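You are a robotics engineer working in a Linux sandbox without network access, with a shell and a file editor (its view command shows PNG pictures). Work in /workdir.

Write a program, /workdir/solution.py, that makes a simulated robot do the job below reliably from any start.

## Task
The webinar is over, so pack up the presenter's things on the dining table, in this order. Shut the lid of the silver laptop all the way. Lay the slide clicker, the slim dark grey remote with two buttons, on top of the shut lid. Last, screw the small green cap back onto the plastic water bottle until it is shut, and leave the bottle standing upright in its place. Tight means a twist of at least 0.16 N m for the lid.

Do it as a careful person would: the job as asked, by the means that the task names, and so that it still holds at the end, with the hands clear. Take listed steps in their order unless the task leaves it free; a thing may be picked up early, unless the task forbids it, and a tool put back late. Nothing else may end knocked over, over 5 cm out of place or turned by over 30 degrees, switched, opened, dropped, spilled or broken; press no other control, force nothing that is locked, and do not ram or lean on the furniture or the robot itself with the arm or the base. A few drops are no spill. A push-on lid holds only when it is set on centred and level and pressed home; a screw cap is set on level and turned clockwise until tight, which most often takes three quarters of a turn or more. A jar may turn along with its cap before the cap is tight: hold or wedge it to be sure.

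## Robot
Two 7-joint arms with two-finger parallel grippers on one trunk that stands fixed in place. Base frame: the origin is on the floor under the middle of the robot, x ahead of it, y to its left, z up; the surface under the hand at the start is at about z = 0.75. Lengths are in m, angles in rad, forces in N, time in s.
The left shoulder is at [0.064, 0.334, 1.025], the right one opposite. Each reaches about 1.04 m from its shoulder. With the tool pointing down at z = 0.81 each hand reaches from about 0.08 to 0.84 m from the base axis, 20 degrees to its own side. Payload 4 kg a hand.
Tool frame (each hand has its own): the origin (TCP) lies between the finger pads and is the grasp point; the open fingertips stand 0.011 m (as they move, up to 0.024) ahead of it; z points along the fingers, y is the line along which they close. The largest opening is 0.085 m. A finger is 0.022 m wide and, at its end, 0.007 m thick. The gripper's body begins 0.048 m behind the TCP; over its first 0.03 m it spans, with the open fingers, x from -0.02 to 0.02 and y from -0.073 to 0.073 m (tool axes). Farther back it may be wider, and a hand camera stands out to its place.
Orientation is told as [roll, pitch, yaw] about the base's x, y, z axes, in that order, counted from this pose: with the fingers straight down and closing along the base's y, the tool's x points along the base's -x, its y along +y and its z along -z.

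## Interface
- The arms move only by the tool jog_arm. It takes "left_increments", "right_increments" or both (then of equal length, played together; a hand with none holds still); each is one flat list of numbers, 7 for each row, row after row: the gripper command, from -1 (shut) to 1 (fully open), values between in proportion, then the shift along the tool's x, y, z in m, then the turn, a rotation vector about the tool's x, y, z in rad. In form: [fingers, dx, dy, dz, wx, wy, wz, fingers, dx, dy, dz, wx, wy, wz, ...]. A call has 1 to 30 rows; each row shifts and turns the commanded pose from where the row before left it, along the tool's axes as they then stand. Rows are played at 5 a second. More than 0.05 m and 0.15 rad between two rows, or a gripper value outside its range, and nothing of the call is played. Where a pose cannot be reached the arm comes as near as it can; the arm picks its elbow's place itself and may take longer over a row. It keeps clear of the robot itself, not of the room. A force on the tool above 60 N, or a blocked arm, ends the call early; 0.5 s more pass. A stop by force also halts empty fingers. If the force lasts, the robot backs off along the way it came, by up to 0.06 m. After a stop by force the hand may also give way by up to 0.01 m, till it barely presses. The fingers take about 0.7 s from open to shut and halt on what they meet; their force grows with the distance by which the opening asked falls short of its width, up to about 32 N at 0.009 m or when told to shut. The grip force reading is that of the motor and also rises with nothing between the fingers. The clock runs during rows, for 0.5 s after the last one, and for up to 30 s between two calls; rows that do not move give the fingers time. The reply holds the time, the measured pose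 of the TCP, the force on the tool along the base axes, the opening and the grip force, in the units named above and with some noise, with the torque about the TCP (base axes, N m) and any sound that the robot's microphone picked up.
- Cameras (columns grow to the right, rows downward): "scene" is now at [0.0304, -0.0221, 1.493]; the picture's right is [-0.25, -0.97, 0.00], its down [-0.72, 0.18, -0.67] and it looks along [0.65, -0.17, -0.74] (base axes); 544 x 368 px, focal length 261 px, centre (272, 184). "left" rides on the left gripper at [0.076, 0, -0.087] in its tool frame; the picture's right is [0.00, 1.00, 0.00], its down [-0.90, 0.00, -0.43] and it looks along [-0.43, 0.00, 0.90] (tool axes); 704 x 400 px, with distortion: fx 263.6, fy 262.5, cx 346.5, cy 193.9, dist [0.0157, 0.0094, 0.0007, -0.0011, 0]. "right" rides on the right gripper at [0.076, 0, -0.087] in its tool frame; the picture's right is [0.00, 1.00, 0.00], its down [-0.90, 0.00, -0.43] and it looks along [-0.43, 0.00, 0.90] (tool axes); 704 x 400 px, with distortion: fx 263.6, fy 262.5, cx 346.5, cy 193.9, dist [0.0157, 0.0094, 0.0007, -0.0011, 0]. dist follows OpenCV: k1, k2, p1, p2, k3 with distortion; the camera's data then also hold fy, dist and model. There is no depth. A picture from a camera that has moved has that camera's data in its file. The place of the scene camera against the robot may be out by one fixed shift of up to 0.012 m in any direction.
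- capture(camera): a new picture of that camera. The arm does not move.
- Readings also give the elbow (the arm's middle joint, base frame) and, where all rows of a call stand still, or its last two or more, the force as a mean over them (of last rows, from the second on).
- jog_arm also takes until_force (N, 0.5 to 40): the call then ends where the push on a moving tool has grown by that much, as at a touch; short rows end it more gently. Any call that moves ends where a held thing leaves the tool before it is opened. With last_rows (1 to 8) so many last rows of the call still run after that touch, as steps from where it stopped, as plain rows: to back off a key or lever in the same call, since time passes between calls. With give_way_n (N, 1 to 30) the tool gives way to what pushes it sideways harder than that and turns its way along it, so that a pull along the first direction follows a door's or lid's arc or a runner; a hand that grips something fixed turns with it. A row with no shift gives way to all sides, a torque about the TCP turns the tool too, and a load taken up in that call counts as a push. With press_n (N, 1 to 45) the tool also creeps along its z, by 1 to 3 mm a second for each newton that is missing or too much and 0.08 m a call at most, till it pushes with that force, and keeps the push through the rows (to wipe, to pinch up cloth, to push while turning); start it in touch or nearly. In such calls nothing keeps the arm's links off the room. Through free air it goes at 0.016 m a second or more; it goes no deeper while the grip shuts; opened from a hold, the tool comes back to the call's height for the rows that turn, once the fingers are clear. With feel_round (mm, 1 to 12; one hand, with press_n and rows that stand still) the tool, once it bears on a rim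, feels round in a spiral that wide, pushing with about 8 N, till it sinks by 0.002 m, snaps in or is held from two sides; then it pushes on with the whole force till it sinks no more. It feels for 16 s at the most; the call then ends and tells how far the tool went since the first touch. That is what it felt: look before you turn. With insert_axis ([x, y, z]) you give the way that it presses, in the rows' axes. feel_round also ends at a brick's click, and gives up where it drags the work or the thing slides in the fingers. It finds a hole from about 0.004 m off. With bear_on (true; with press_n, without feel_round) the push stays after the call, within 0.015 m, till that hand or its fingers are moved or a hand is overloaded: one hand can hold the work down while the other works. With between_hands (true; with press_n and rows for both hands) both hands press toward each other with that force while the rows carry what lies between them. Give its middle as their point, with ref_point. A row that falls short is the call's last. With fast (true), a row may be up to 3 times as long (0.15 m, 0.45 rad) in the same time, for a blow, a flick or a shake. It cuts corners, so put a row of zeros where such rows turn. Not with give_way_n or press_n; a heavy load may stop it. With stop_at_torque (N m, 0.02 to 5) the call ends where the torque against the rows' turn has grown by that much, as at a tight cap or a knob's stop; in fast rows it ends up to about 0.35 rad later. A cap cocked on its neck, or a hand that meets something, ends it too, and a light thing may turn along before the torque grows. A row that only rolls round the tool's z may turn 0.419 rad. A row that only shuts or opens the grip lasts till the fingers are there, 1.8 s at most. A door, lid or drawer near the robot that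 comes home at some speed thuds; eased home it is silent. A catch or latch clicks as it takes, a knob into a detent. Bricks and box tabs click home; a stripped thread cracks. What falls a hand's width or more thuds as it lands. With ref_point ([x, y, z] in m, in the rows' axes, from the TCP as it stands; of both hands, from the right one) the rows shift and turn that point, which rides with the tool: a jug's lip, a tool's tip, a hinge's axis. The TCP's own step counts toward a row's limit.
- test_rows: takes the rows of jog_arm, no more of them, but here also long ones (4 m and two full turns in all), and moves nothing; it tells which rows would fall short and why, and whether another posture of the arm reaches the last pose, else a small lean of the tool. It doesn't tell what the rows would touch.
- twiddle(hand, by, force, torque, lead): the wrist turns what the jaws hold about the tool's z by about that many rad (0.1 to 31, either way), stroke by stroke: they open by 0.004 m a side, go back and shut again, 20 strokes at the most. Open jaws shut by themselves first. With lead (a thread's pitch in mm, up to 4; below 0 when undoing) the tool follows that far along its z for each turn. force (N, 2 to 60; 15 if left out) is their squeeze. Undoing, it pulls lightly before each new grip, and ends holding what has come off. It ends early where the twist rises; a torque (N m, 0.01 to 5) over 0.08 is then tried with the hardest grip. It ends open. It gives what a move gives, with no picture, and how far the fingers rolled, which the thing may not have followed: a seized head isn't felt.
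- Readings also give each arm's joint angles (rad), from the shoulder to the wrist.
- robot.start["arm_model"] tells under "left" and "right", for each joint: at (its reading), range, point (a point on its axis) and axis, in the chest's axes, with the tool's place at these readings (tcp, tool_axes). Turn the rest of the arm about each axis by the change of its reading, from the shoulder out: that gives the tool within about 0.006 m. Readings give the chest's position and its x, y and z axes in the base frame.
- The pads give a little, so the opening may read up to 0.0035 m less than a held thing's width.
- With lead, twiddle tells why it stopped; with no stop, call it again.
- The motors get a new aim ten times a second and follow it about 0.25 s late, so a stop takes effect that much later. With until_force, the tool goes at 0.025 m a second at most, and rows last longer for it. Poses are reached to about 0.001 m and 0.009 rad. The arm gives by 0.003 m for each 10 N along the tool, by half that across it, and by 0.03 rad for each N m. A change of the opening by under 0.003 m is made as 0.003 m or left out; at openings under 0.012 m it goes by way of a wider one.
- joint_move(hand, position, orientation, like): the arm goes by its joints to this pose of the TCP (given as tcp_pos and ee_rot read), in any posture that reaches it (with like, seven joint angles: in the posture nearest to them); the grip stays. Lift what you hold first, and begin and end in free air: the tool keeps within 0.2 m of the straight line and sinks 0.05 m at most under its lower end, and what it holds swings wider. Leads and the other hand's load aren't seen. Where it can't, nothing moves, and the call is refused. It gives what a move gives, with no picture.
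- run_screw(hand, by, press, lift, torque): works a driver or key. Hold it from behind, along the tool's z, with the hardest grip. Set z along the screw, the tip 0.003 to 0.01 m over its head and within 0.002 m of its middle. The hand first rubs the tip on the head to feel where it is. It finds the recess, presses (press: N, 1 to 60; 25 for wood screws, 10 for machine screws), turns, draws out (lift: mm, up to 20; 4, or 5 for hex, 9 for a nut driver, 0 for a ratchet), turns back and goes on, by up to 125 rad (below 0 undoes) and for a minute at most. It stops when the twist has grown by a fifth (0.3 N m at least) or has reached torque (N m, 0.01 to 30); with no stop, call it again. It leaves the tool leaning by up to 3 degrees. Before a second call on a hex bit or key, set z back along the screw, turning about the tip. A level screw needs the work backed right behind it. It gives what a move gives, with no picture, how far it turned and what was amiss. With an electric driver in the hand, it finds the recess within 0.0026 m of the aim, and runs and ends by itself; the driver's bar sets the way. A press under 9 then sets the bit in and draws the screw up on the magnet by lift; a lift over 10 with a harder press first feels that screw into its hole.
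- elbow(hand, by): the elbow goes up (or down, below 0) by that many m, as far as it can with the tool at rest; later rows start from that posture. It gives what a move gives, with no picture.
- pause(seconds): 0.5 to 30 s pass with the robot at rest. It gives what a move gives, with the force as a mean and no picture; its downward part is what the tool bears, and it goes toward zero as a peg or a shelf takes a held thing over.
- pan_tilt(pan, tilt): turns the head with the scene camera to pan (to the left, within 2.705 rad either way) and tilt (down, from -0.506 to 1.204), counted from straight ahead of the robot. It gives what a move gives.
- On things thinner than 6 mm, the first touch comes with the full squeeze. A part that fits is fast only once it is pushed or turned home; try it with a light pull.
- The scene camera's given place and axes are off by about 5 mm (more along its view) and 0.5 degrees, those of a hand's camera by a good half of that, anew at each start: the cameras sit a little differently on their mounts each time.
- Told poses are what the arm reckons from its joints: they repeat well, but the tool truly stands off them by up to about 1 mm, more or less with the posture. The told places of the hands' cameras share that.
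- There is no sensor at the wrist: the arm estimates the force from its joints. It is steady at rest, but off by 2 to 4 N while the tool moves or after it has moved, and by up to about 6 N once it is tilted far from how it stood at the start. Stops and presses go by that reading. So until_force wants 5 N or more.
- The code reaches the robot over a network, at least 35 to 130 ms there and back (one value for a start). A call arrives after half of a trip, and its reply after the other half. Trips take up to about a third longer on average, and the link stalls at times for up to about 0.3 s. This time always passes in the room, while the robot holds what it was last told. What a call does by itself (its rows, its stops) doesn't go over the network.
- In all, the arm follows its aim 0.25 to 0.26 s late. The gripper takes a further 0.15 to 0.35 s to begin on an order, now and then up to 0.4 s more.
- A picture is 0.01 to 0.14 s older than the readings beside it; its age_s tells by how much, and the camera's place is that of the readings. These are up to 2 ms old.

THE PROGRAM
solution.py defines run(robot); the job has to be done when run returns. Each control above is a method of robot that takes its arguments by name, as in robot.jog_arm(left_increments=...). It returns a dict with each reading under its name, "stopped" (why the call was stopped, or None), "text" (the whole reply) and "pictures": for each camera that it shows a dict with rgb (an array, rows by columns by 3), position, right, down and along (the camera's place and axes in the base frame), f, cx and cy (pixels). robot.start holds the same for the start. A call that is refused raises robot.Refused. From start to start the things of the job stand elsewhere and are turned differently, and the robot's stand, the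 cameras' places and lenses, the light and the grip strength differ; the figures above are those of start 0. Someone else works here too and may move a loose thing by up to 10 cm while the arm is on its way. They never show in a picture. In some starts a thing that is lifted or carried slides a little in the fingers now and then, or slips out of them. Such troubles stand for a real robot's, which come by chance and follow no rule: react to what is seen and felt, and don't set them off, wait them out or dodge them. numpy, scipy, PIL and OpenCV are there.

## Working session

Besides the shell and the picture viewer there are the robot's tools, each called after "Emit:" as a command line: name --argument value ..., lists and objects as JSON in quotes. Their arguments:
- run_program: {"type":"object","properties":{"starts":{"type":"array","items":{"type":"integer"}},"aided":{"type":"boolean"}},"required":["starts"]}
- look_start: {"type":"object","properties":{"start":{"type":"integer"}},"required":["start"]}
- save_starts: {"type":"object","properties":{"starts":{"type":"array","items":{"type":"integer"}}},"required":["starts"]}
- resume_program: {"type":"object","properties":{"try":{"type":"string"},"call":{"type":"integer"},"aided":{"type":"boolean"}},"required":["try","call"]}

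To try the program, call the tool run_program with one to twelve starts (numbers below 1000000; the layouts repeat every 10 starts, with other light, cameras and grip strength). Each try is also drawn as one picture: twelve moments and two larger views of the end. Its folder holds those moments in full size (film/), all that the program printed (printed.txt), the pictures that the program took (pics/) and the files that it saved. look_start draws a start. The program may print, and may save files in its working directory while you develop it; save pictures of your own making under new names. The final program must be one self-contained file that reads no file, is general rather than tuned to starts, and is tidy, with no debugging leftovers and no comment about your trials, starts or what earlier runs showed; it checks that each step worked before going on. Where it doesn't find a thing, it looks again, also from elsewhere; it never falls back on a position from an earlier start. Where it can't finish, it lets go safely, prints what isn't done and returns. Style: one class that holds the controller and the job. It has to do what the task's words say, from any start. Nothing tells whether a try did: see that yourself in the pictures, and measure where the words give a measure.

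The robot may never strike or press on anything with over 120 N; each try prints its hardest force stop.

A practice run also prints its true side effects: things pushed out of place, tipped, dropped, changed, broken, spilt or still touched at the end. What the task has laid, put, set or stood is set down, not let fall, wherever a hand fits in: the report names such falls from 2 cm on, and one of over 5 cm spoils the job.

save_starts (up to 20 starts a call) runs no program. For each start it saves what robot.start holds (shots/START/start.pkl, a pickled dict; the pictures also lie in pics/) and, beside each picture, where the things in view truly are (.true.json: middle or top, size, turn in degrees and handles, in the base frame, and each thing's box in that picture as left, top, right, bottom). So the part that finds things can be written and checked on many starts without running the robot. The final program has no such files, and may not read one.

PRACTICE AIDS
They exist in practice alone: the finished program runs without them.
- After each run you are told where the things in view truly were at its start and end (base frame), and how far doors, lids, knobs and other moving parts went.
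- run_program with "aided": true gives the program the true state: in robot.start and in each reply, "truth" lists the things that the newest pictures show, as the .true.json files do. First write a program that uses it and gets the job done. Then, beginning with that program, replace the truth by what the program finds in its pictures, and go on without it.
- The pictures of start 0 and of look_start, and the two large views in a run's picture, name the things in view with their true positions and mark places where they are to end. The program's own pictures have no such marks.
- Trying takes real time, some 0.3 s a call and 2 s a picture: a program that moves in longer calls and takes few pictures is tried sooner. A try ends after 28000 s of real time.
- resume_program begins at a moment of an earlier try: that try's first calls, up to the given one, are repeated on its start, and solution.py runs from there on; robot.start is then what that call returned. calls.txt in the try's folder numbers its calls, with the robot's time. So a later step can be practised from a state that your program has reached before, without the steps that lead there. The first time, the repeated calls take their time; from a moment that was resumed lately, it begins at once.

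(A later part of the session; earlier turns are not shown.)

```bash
        if not self.cap_tight:
            self.take_cap()
            camera_error = self.hover_over_neck()
            self.hold_bottle(camera_error)
            self.seat_cap(camera_error)
            self.screw_cap()
        self.release("right", "cap")
        self.to_height("right", self.table + BOTTLE_HEIGHT + 0.08)
        self.leave_bottle()
        bottle = self.where["bottle"]
        cap, score = match_cap(self.look("right"), self.table + BOTTLE_HEIGHT - 0.003, around(bottle, 0.05))
        if score < 0.6 or apart(cap, bottle) > 0.015:
            raise RuntimeError("the capped bottle is not to be seen standing in its place")

    # ------------------------------------------------------------ the whole job

    def let_go(self):
        """Set down what the hands hold, on the bare table, and lift them clear."""
        for hand in SHOULDER:
            pose = self.pose(hand)
            if np.linalg.norm(pose[4:]) < 0.8 and "bottle" in self.where and apart(pose, self.where["bottle"]) < 0.03:
                if self.cap_tight:
                    self.release(hand, "cap")
                self.to_height(hand, self.table + BOTTLE_HEIGHT + 0.06, step=0.008)
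        self.leave_bottle() if np.linalg.norm(self.pose("left")[4:]) > 0.8 else None
        for hand, name in self.held.items():
            if name:
                place = self.free_place(name)
                self.set_down(hand, place, heading(hand, place) + np.pi)
            elif self.tool(hand)[0][2] < self.table + 0.12:
                self.to_height(hand, self.table + 0.125)

    def attempt(self, step, tries):
        for _ in range(tries):
            try:
                step()
                return True
            except (RuntimeError, self.robot.Refused) as trouble:
                print(f"Trouble: {trouble}.")
            for _ in range(2):
                try:
                    self.let_go()
                    break
                except (RuntimeError, self.robot.Refused) as trouble:
                    print(f"Trouble in letting go: {trouble}.")
        return False

    def run(self):
        steps = [("finding the things", self.survey, 2),
                 ("shutting the laptop", self.shut_laptop, 3),
                 ("laying the clicker on the lid", self.lay_clicker, 5),
                 ("screwing the cap onto the bottle", self.close_bottle, 6)]
        for index, (_, step, tries) in enumerate(steps):
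            if not self.attempt(step, tries):
                print("Not done: " + "; ".join(what for what, _, _ in steps[index:]) + ".")
                break
        else:
            print("The laptop is shut, the clicker lies on it and the bottle is closed.")
        for hand in SHOULDER:
            self.attempt(lambda: self.stand_aside(hand), 2)


def run(robot):
    Packer(robot).run()
EOF
cat > dev/wrap.py <<'EOF'


import pickle as _pk, time as _tm, sys as _sys
np.set_printoptions(precision=4, suppress=True, linewidth=200)
class _Log:
    def __init__(s, robot):
        s.r=robot; s.Refused=robot.Refused; s.shots=[]; s.n=0; s.truth={}
        s.start=robot.start if 'left_tcp_pos' in robot.start else robot.pause(seconds=0.5)
        s.last=s.start; s.note(robot.start)
        for cam,c in robot.start.get('pictures',{}).items(): s.keep(cam,c,'start')
    def note(s,r):
        if 'left_tcp_pos' in r: s.last=r
        for x in r.get('truth') or []:
            if 'key' in x['name']: continue
            old=s.truth.get(x['name']); s.truth[x['name']]=x
    def keep(s,cam,c,tag):
        c=dict(c); c.update(tag=tag,cam=cam,truth=dict(s.truth),call=s.n,read={k:v for k,v in s.last.items() if k.startswith(('left_','right_','time'))})
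        s.shots.append(c)
    def __getattr__(s,name):
        def f(**kw):
            who=[];fr=_sys._getframe(1)
            while fr and len(who)<6:
                if fr.f_code.co_name not in ('play','follow','attempt','run','look','<lambda>','<module>','_run_code','_run_module_code','run_path','_run_module_as_main'): who.append(fr.f_code.co_name)
                fr=fr.f_back
            r=getattr(s.r,name)(**kw); s.n+=1; s.note(r)
            if name=='capture':
                s.keep(kw['camera'],r['pictures'][kw['camera']],who[0]); print(f"#{s.n} pic{len(s.shots)-1} {kw['camera']} {'<'.join(who[:2])}",*[f"{k}={v['centre']},{v.get('yaw')},{v.get('tilt')}" for k,v in s.truth.items() if k in('lid','slide clicker','water bottle')])
            elif 'left_tcp_pos' in r:
                h='right' if 'right_increments' in kw else 'left'
                ex=[l[:110] for l in r['text'].split('\n') if not l.startswith(('left_','right_','chest','head','time_s','truth')) and 'joints allow' not in l]
                print(f"#{s.n} t={r['time_s']:.1f} {h[0]} {'<'.join(who[:2])}",r[h+'_tcp_pos'],r[h+'_ee_rot'],'F',r[h+'_contact_force'],'Tz',r[h+'_wrist_torque'][2],'g',r[h+'_finger_gap'],r[h+'_gripper_force'],'J',np.round(r[h+'_joint angles'],1).tolist(),*ex)
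            return r
        return f
def _logged(fn):
    def g(*a,**k):
        t=_tm.process_time(); out=fn(*a,**k); print('     ',fn.__name__,a[1] if fn.__name__=='match_pattern' else '',out[0],round(out[1],3),f'{_tm.process_time()-t:.1f}s'); return out
    return g
match_pattern,match_cap,match_bottle,match_ring=map(_logged,(match_pattern,match_cap,match_bottle,match_ring))
def _main(log): Packer(log).run()
def run(robot):
    log=_Log(robot)
    try: _main(log)
    finally: _pk.dump(log.shots,open('shots.pkl','wb'))
EOF
cat > dev/build.sh <<'EOF'
#!/bin/bash
cd /workdir
cat src/a_head.py src/b_see.py src/c_job.py > solution.py
if [ "$1" = dev ]; then cat dev/wrap.py $2 >> solution.py; fi
python3 -m py_compile solution.py && rm -rf __pycache__; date
EOF
chmod +x dev/build.sh; dev/build.sh dev; cd dev; sed -i "s/match_pattern(v,'open laptop'/match_pattern(v,['open laptop']/; s/match_pattern(v,'shut laptop'/match_pattern(v,['shut laptop']/; s/match_pattern(v,'clicker'/match_pattern(v,['clicker on table','buttons']/; s/match_ring(v,TABLE,T\['water bottle'\]\['centre'\],0.012)/match_ring(v,TABLE,near(T['water bottle']['centre'],0.012))/; s/match_ring(v,TABLE,(0.626,-0.427),0.012)/match_ring(v,TABLE,near((0.626,-0.427),0.012))/" t2.py; python3 t2.py | cut -c1-200
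```

```text
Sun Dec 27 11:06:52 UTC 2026
0 r survey       lap 0.49/  14mm/  -2 shut 0.55/ 183mm/ 170 clk 0.89/   1mm/  -1 cap 0.91/   2mm bot 0.22/   4mm ring [ 3.25 -2.  ] 0.28
1 l survey       lap 0.91/   3mm/  -0 shut 0.74/   3mm/ 180 clk 0.00/ 124mm/  71 cap 0.39/ 356mm bot 0.00/ 212mm ring [-12. -12.] 0.0
2 s survey       lap 0.79/  10mm/  -0 shut 0.66/   3mm/  -0 clk 0.87/   8mm/  -1 cap 0.93/   7mm bot 0.16/   7mm ring [ 5.25 -4.  ] 0.11
3 l overlid      lap 0.61/   3mm/  -0 shut 0.64/   8mm/ 180 clk 0.50/ 163mm/ 159 cap 0.05/ 502mm bot 0.00/ 212mm ring [-12. -12.] 0.0
9 l closed       lap 0.59/   9mm/-180 shut 0.89/   7mm/   0 clk 0.00/ 158mm/  71 cap 0.12/ 512mm bot 0.00/ 212mm ring [-12. -12.] 0.0
10 l clicker_high lap 0.46/ 141mm/   9 shut 0.69/  11mm/-180 clk 0.91/   2mm/  -1 cap 0.99/   1mm bot 0.00/ 212mm ring [-12. -12.] 0.0
11 l clicker_near lap 0.00/ 149mm/-151 shut 0.00/  82mm/-151 clk 0.88/   1mm/  -1 cap 0.71/   3mm bot 0.00/ 212mm ring [-12. -12.] 0.0
12 l clicker_held lap    none       shut    none       clk 0.49/ 137mm/  38 cap 0.41/   7mm bot 0.00/ 212mm ring [-12. -12.] 0.0
13 l clicker_lift lap 0.00/ 105mm/-151 shut 0.00/ 105mm/-151 clk 0.55/  54mm/ 167 cap 0.98/   1mm bot 0.00/ 212mm ring [-12. -12.] 0.0
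14 l clicker_over lap 0.54/ 135mm/  -0 shut 0.66/  44mm/  -1 clk 0.91/   0mm/  -0 cap 0.98/   1mm bot 0.00/ 212mm ring [-12. -12.] 0.0
15 l clicker_laid lap 0.53/  10mm/-180 shut 0.86/   6mm/   1 clk 0.16/ 172mm/-179 cap    none       bot 0.00/ 212mm ring [-12. -12.] 0.0
16 r survey2      lap 0.55/   3mm/ 179 shut 0.84/   4mm/ 180 clk 0.90/   2mm/  -1 cap 0.90/   1mm bot 0.29/   4mm ring [ 3.25 -3.  ] 0.29
17 r cap_near     lap 0.39/ 170mm/   6 shut 0.00/  23mm/-151 clk 0.84/   5mm/  -0 cap 0.89/   2mm bot 0.00/ 212mm ring [-12. -12.] 0.0
18 r cap_down     lap 0.00/ 184mm/-151 shut    none       clk 0.76/   7mm/  -0 cap 0.97/   3mm bot 0.00/ 212mm ring [-12. -12.] 0.0
19 r cap_held     lap 0.00/ 187mm/-151 shut    none       clk 0.76/   7mm/  -1 cap 0.95/   3mm bot 0.00/ 212mm ring [-12. -12.] 0.0
20 r cap_lift     lap 0.57/  77mm/  91 shut 0.84/   5mm/  -0 clk 0.89/   3mm/  -1 cap 0.91/   3mm bot 0.00/ 212mm ring [-12. -12.] 0.0
21 l bottle_pre   lap 0.00/  70mm/-151 shut 0.00/ 154mm/-151 clk 0.00/ 130mm/  76 cap 0.00/ 240mm bot 0.12/  15mm ring [  8.5 -12. ] 0.05
23 l bottle_in    lap    none       shut    none       clk    none       cap    none       bot 0.00/ 212mm ring [-12. -12.] 0.0
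25 r neck         lap 0.00/ 116mm/-151 shut 0.00/ 126mm/-151 clk 0.47/  50mm/ -95 cap 0.92/   1mm bot 0.07/  52mm ring [ 0.5 -1.5] 0.28
26 r neck         lap 0.00/ 189mm/-151 shut 0.00/ 183mm/-151 clk 0.43/  62mm/ -10 cap 0.92/   2mm bot 0.03/  73mm ring [ 0.25 -2.  ] 0.32
27 r neck         lap 0.15/ 199mm/ 150 shut 0.16/ 196mm/ -38 clk 0.00/ 130mm/  76 cap 0.91/   3mm bot 0.06/  66mm ring [ 1.5  -1.75] 0.27
```

```bash
cd /workdir && wc -l src/*.py dev/* && cat src/a_head.py
```

```text
   97 src/a_head.py
  228 src/b_see.py
  596 src/c_job.py
   74 dev/base.py
    5 dev/build.sh
   22 dev/e1.py
   83 dev/e2.py
    7 dev/e3.py
   17 dev/ev.py
    7 dev/show.py
    7 dev/t1.py
   21 dev/t2.py
   17 dev/t3.py
   30 dev/vis.py
   43 dev/wrap.py
 1254 total
"""Shut the laptop, lay the slide clicker on it, and screw the cap onto the water bottle."""

import cv2
import numpy as np
from scipy.optimize import minimize
from scipy.spatial.transform import Rotation

# The robot. A tool pose is a position, a yaw and a lean (horizontal direction times angle).
SHOULDER = {"left": np.array([0.06, 0.33, 1.025]), "right": np.array([0.06, -0.33, 1.025])}
WRIST_TO_TCP = 0.3095
WRIST_REACH = (0.26, 0.725)
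MAX_GAP = 0.085
UP = np.array([0.0, 0.0, 1.0])
POINTING_DOWN = np.diag([-1.0, 1.0, -1.0])

# The things. Heights count from the table top.
TABLE = 0.75
WORK_AREA = (0.25, 0.95, -0.70, 0.45)
LAPTOP_HALF = (0.176, 0.1215)
DECK_HEIGHT, SHUT_HEIGHT = 0.015, 0.023
HINGE_BACK, HINGE_HEIGHT = 0.118, 0.014
LID_LENGTH, LID_THICKNESS, LID_WIDEST = 0.24, 0.010, np.radians(105)
CLICKER_HALF, CLICKER_HEIGHT = (0.0525, 0.017), 0.018
CAP_RADIUS, CAP_HEIGHT = 0.016, 0.013
BOTTLE_RADIUS, BOTTLE_HEIGHT = 0.032, 0.213
RING_RADIUS, RING_HEIGHT = 0.0157, 0.202
BAND_HEIGHT, LABEL_HEIGHT = 0.070, 0.097
WIDTH = {"clicker": 2 * CLICKER_HALF[1], "cap": 2 * CAP_RADIUS, "bottle": 2 * BOTTLE_RADIUS}
HEIGHT = {"clicker": CLICKER_HEIGHT, "cap": CAP_HEIGHT}
LEAST_LIKENESS = {"open laptop": 0.72, "shut laptop": 0.72, "clicker": 0.66, "cap": 0.75, "bottle": 0.12, "neck": 0.12}
TIGHT_TWIST = 0.35

# Places to look from with a hand's camera: x, y, z and the wrist's swivel.
LOOKOUTS = {"left": [(0.47, 0.25, 1.20, 0.55), (0.45, 0.05, 1.15, 0.8), (0.55, 0.20, 1.14, 1.6), (0.34, 0.20, 1.15, 0.55)],
            "right": [(0.42, -0.30, 1.20, 5.75), (0.52, -0.20, 1.14, 5.5), (0.32, -0.25, 1.15, 5.75), (0.47, -0.48, 1.15, 5.75)]}
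ASIDE = {"left": (0.42, 0.36, 1.15, 0.8), "right": (0.30, -0.56, 1.18, 5.6)}


def flat(angle):
    """The horizontal unit vector at this angle."""
    return np.array([np.cos(angle), np.sin(angle), 0.0])


def at_height(xy, z):
    return np.array([xy[0], xy[1], z])


def apart(a, b):
    """Horizontal distance."""
    return float(np.hypot(a[0] - b[0], a[1] - b[1]))


def wrap(angle, period=2 * np.pi):
    return (angle + period / 2) % period - period / 2


def around(place, reach):
    return (place[0] - reach, place[0] + reach, place[1] - reach, place[1] + reach)


def tips_ahead(gap):
    """How far the fingertips stand ahead of the TCP at this opening."""
    return np.sqrt(0.057 ** 2 - (gap / 2 - 0.006) ** 2) - 0.033


def tool_axes(yaw, lean=(0.0, 0.0)):
    return (Rotation.from_rotvec([lean[1], -lean[0], 0]) * Rotation.from_rotvec(yaw * UP)).as_matrix() @ POINTING_DOWN


def heading(hand, place):
    """The direction from the shoulder to a place. The wrist can swivel from just past it to nearly a full turn on."""
    return np.arctan2(place[1] - SHOULDER[hand][1], place[0] - SHOULDER[hand][0])


def make_pose(place, yaw, lean=(0.0, 0.0)):
    return np.array([*place, yaw, *lean], float)


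def swivelled(hand, place, swivel):
    """The pose that points straight down at a place, with the wrist swivelled this far."""
    return make_pose(place, heading(hand, place) + swivel)


def between(poses, step, turn):
    """Poses along the straight lines through these, in steps of at most this shift and turn."""
    path = [poses[0]]
    for a, b in zip(poses, poses[1:]):
        count = max(1, int(np.ceil(max(np.linalg.norm((b - a)[:3]) / step, np.linalg.norm((b - a)[3:]) / turn))))
        path.extend(np.linspace(a, b, count + 1)[1:])
    return path


def in_reach(hand, pose):
    wrist = pose[:3] - WRIST_TO_TCP * tool_axes(pose[3], pose[4:])[:, 2]
    return WRIST_REACH[0] < np.linalg.norm(wrist - SHOULDER[hand]) < WRIST_REACH[1]
```

```bash
cd /workdir && cat src/b_see.py
```

```text
# ---------------------------------------------------------------- pictures

def project(view, points):
    """Pixel places of base-frame points; points outside the lens's field fall off the picture."""
    offset = np.asarray(points, float) - view["position"]
    depth = np.maximum(offset @ view["along"], 1e-3)
    x = np.clip(offset @ view["right"] / depth, -3, 3)
    y = np.clip(offset @ view["down"] / depth, -3, 3)
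    k1, k2, p1, p2, k3 = view.get("dist", np.zeros(5))
    r2 = x * x + y * y
    gain = 1 + r2 * (k1 + r2 * (k2 + r2 * k3))
    u = x * gain + 2 * p1 * x * y + p2 * (r2 + 2 * x * x)
    v = y * gain + 2 * p2 * x * y + p1 * (r2 + 2 * y * y)
    return np.stack([view["cx"] + view["f"] * u, view["cy"] + view.get("fy", view["f"]) * v], -1) - 0.5


def on_plane(view, pixel, z):
    """The point at height z that a pixel shows."""
    lens = np.array([[view["f"], 0, view["cx"]], [0, view.get("fy", view["f"]), view["cy"]], [0, 0, 1]])
    x, y = cv2.undistortPoints(np.array([[pixel]], float) + 0.5, lens, view.get("dist", np.zeros(5)))[0, 0]
    ray = view["along"] + x * view["right"] + y * view["down"]
    return view["position"] + ray * (z - view["position"][2]) / min(ray[2], -1e-3)


def prepare(picture, tool=None, holding_cap=False):
    """Add brightness, greenness and a mask of what the hand leaves in sight; tool is (place, axes, gap)."""
    view = dict(picture)
    rgb = view["rgb"].astype(np.float32)
    red, green, blue = np.log(cv2.GaussianBlur(rgb, (0, 0), 0.6) + 25).transpose(2, 0, 1)
    view["light"] = np.log(rgb.mean(2) + 25)
    view["green"] = np.clip(green - np.maximum(red, blue), 0, 0.5)
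    clear = np.ones(rgb.shape[:2], np.uint8)
    if tool is not None:
        place, axes, gap = tool
        half, tip = gap / 2, tips_ahead(gap)
        finger = [(x, half + y, tip + z) for x in (-0.012, 0.012) for y, z in ((0, 0), (0.009, 0), (0, -0.075), (0.02, -0.04))]
        links = [(x, half + y, tip + z) for x in (-0.018, 0.018) for y, z in ((0, -0.055), (0.026, -0.048), (0.045, -0.08), (0, -0.1))]
        cap = [(x, y, z) for x, y in ((-0.02, 0), (-0.02, 0.016), (0.012, 0.016), (0.018, 0)) for z in (0.008, 0.028)]
        for part in [finger, links] + [cap] * holding_cap:
            for side in (-1, 1):
                corners = project(view, place + (np.array(part) * (1, side, 1)) @ axes.T)
                cv2.fillConvexPoly(clear, cv2.convexHull(np.rint(corners).astype(np.int32)), 0)
    view["clear"] = cv2.erode(clear, np.ones((7, 7), np.uint8)).astype(np.float32)
    return view


def read(view, layer, points):
    """A layer's values at base-frame points (a grid of them), and where they are in sight."""
    pixels = project(view, points).astype(np.float32)
    values = cv2.remap(view[layer], pixels, None, cv2.INTER_LINEAR, borderMode=cv2.BORDER_REPLICATE)
    return values, cv2.remap(view["clear"], pixels, None, cv2.INTER_LINEAR)


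def grid(x0, x1, y0, y1, step):
    return np.meshgrid(np.arange(x0, x1, step), np.arange(y0, y1, step))


def laid_out(u, v, pose, z):
    """Base-frame points for the coordinates u, v of a thing lying at pose (x, y, yaw)."""
    return at_height(pose, z) + u[..., None] * flat(pose[2]) + v[..., None] * flat(pose[2] + np.pi / 2)


def box(u, v, half_u, half_v, soft):
    return np.clip(0.5 - np.maximum(abs(u) - half_u, abs(v) - half_v) / soft, 0, 1)


def disc(u, v, radius, soft):
    return np.clip(0.5 - (np.hypot(u, v) - radius) / soft, 0, 1)


def pattern(name):
    """How a flat thing looks from above: its grid, the grid's step and the brightness on it."""
    if name == "open laptop":
        step = 0.005
        u, v = grid(-0.2, 0.201, -0.145, 0.111, step)
        shade = box(u, v, *LAPTOP_HALF, 0.008) - 0.8 * box(u, v - 0.042, 0.141, 0.056, 0.008)
    elif name == "shut laptop":
        step = 0.005
        u, v = grid(-0.2, 0.201, -0.145, 0.146, step)
        shade = box(u, v, *LAPTOP_HALF, 0.008)
    else:
        step = 0.002
        u, v = grid(-0.017, 0.044, -0.009, 0.01, step) if name == "buttons" else grid(-0.063, 0.064, -0.027, 0.028, step)
        buttons = disc(u - 0.005, v, 0.008, 0.003) + disc(u - 0.0295, v, 0.008, 0.003)
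        body = {"buttons": 0.0, "clicker on table": 0.7, "clicker on lid": -1.5}[name]
        shade = buttons + body * box(u, v, *CLICKER_HALF, 0.004)
    return u, v, step, shade.astype(np.float32)


def likeness(view, shape, pose, z):
    """Correlation of a pattern with the picture at this pose, less for each part that is out of sight."""
    u, v, _, shade = shape
    light, weight = read(view, "light", laid_out(u, v, pose, z))
    seen = weight.mean()
    if seen < 0.3:
        return 0.0
    light = light - np.average(light, weights=weight)
    shade = shade - np.average(shade, weights=weight)
    spread = (np.mean(weight * light ** 2) + 0.002) * np.mean(weight * shade ** 2)
    return float(np.mean(weight * light * shade) / np.sqrt(spread + 1e-9) * min(1.0, 0.25 + seen))


def climb(score, start, steps):
    """The nearest peak of score and its height."""
    start = np.asarray(start, float)
    simplex = np.vstack([start, start + np.diag(steps)])
    best = minimize(lambda p: -score(p), start, method="Nelder-Mead",
                    options={"initial_simplex": simplex, "xatol": 5e-5, "fatol": 1e-4})
    return best.x, -best.fun


def match_pattern(view, names, z, area):
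    """The pose (x, y, yaw) in area at which a flat thing fits best, and how well.

    The first of the named patterns is searched for; all of them have to fit there.
    """
    shapes = [pattern(name) for name in names]
    u, v, step, shade = shapes[0]

    def score(pose):
        return np.prod([max(likeness(view, shape, pose, z), 1e-3) for shape in shapes]) ** (1 / len(shapes))

    margin = np.hypot(u, v).max()
    middle = ((area[0] + area[1]) / 2, (area[2] + area[3]) / 2)
    half = np.hypot(area[1] - area[0], area[3] - area[2]) / 2 + margin
    xs, ys = grid(-half, half, -half, half, step)
    light, weight = read(view, "light", laid_out(xs, ys, (*middle, 0.0), z))
    if weight.sum() < shade.size / 3:
        return None, 0.0
    nearby = cv2.blur(light * weight, shade.shape) + 1e-3 * np.average(light, weights=weight)
    light = weight * light + (1 - weight) * nearby / (cv2.blur(weight, shade.shape) + 1e-3)
    light = (light - light.mean()).astype(np.float32)
    shade = shade - shade.mean()
    peaks = []
    for yaw in np.arange(0, 2 * np.pi, np.radians(7.5)):
        turn = cv2.getRotationMatrix2D((half / step, half / step), np.degrees(yaw), 1)
        turned = cv2.warpAffine(light, turn, light.shape)
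        fit = cv2.matchTemplate(turned, shade, cv2.TM_CCORR)
        mean, square = (cv2.blur(a, shade.shape[::-1], anchor=(0, 0))[:fit.shape[0], :fit.shape[1]] for a in (turned, turned ** 2))
        fit /= np.sqrt(np.maximum(square - mean ** 2, 0) + 0.002)
        a, b = xs[:fit.shape[0], :fit.shape[1]] - u[0, 0], ys[:fit.shape[0], :fit.shape[1]] - v[0, 0]
        x = middle[0] + a * np.cos(yaw) - b * np.sin(yaw)
        y = middle[1] + a * np.sin(yaw) + b * np.cos(yaw)
        fit[(x < area[0]) | (x > area[1]) | (y < area[2]) | (y > area[3])] = -np.inf
        for _ in range(3):
            k = np.unravel_index(np.argmax(fit), fit.shape)
            if fit[k] > 0:
                peaks.append((x[k], y[k], yaw))
                fit[np.hypot(x - x[k], y - y[k]) < margin] = -np.inf
    peaks.sort(key=score, reverse=True)
    fits = [climb(score, pose, (step, step, 0.05)) for pose in peaks[:4]]
    return max(fits, key=lambda fit: fit[1], default=(None, 0.0))


def cap_outline(view, centre):
    """The outline that a level cap with this centre has in the picture."""
    rim = [centre + CAP_RADIUS * flat(a) + side * CAP_HEIGHT / 2 * UP
           for a in np.linspace(0, 2 * np.pi, 32, endpoint=False) for side in (-1, 1)]
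    return cv2.convexHull(project(view, rim).astype(np.float32))


def match_cap(view, z, area):
    """The centre of the green patch in area that is most like a cap centred at height z, and how like."""
    count, labels, stats, _ = cv2.connectedComponentsWithStats((view["green"] > 0.12).astype(np.uint8))
    best = (None, 0.0)
    for label in range(1, count):
        if stats[label, cv2.CC_STAT_AREA] < 20:
            continue
        patch = labels == label
        patch &= view["green"] > min(0.2, 0.5 * np.median(view["green"][patch]))
        hull = cv2.convexHull(cv2.findNonZero(patch.astype(np.uint8)))
        filled = cv2.fillConvexPoly(np.zeros(patch.shape, np.uint8), hull, 1)
        pixel = np.argwhere(filled).mean(0)[::-1]
        centre = on_plane(view, pixel, z)
        if not (area[0] < centre[0] < area[1] and area[2] < centre[1] < area[3]):
            continue
        outline = np.rint(cap_outline(view, centre) * 16).astype(np.int32)
        model = cv2.fillConvexPoly(np.zeros(patch.shape, np.uint8), outline, 1, shift=4) > 0
        overlap = ((model & patch).sum() + (model & (filled > 0)).sum()) / 2 / (model | patch).sum()
        if overlap > best[1]:
            best = (centre, float(overlap))
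    return best


def ring_score(view, x, y, table):
    """How plainly the near arc of the neck's green ring shows round each place of a grid."""
    facing = np.arctan2(view["position"][1] - y, view["position"][0] - x)
    centre = np.stack([x, y, np.full_like(x, table + RING_HEIGHT)], -1)
    thirds = np.zeros((3,) + x.shape)
    for k, turn in enumerate(np.linspace(-1.75, 1.75, 18)):
        way = np.stack([np.cos(facing + turn), np.sin(facing + turn), 0 * x], -1)
        on, seen = read(view, "green", centre + RING_RADIUS * way)
        inside, outside = (read(view, "green", centre + (RING_RADIUS + r) * way)[0] for r in (-0.007, 0.007))
        thirds[k // 6] += seen * (np.sqrt(on) - np.sqrt((inside + outside) / 2)) / 6
    return (thirds.mean(0) + thirds.min(0)) / 2


def label_score(view, x, y, table):
    """How plainly the label, white over a green band, shows on a bottle at each place of a grid."""
    facing = np.arctan2(view["position"][1] - y, view["position"][0] - x)
    band, white = np.zeros(x.shape), np.zeros(x.shape)
    for turn in np.linspace(-1.0, 1.0, 7):
        wall = np.stack([x + BOTTLE_RADIUS * np.cos(facing + turn), y + BOTTLE_RADIUS * np.sin(facing + turn), 0 * x + table], -1)
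        on, seen = read(view, "green", wall + BAND_HEIGHT * UP)
        above, below = (read(view, "green", wall + h * UP)[0] for h in (LABEL_HEIGHT, BAND_HEIGHT - 0.025))
        band += seen * (np.sqrt(on) - np.sqrt((above + below) / 2)) / 7
        white += seen * (read(view, "light", wall + LABEL_HEIGHT * UP)[0] - read(view, "light", wall + BAND_HEIGHT * UP)[0]) / 7
    return np.minimum(band, white + 0.1)


def match_bottle(views, table, area):
    """The place in area where ring and label agree best over the views, and how well."""
    x, y = grid(*area, 0.003)
    ring = sum(np.maximum(ring_score(view, x, y, table), 0) for view in views)
    label = sum(np.maximum(label_score(view, x, y, table), 0) for view in views)
    score = np.sqrt(ring * cv2.dilate(label, np.ones((3, 3), np.uint8)))
    k = np.unravel_index(np.argmax(score), score.shape)
    return np.array([x[k], y[k]]), float(score[k])


def match_ring(view, table, area):
    """The neck's place in area, finely, from a close view of its ring, and how plainly that shows."""
    x, y = grid(*area, 0.00025)
    score = cv2.GaussianBlur(ring_score(view, x, y, table), (0, 0), 3)
    k = np.unravel_index(np.argmax(score), score.shape)
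    return np.array([x[k], y[k]]), float(score[k])
```

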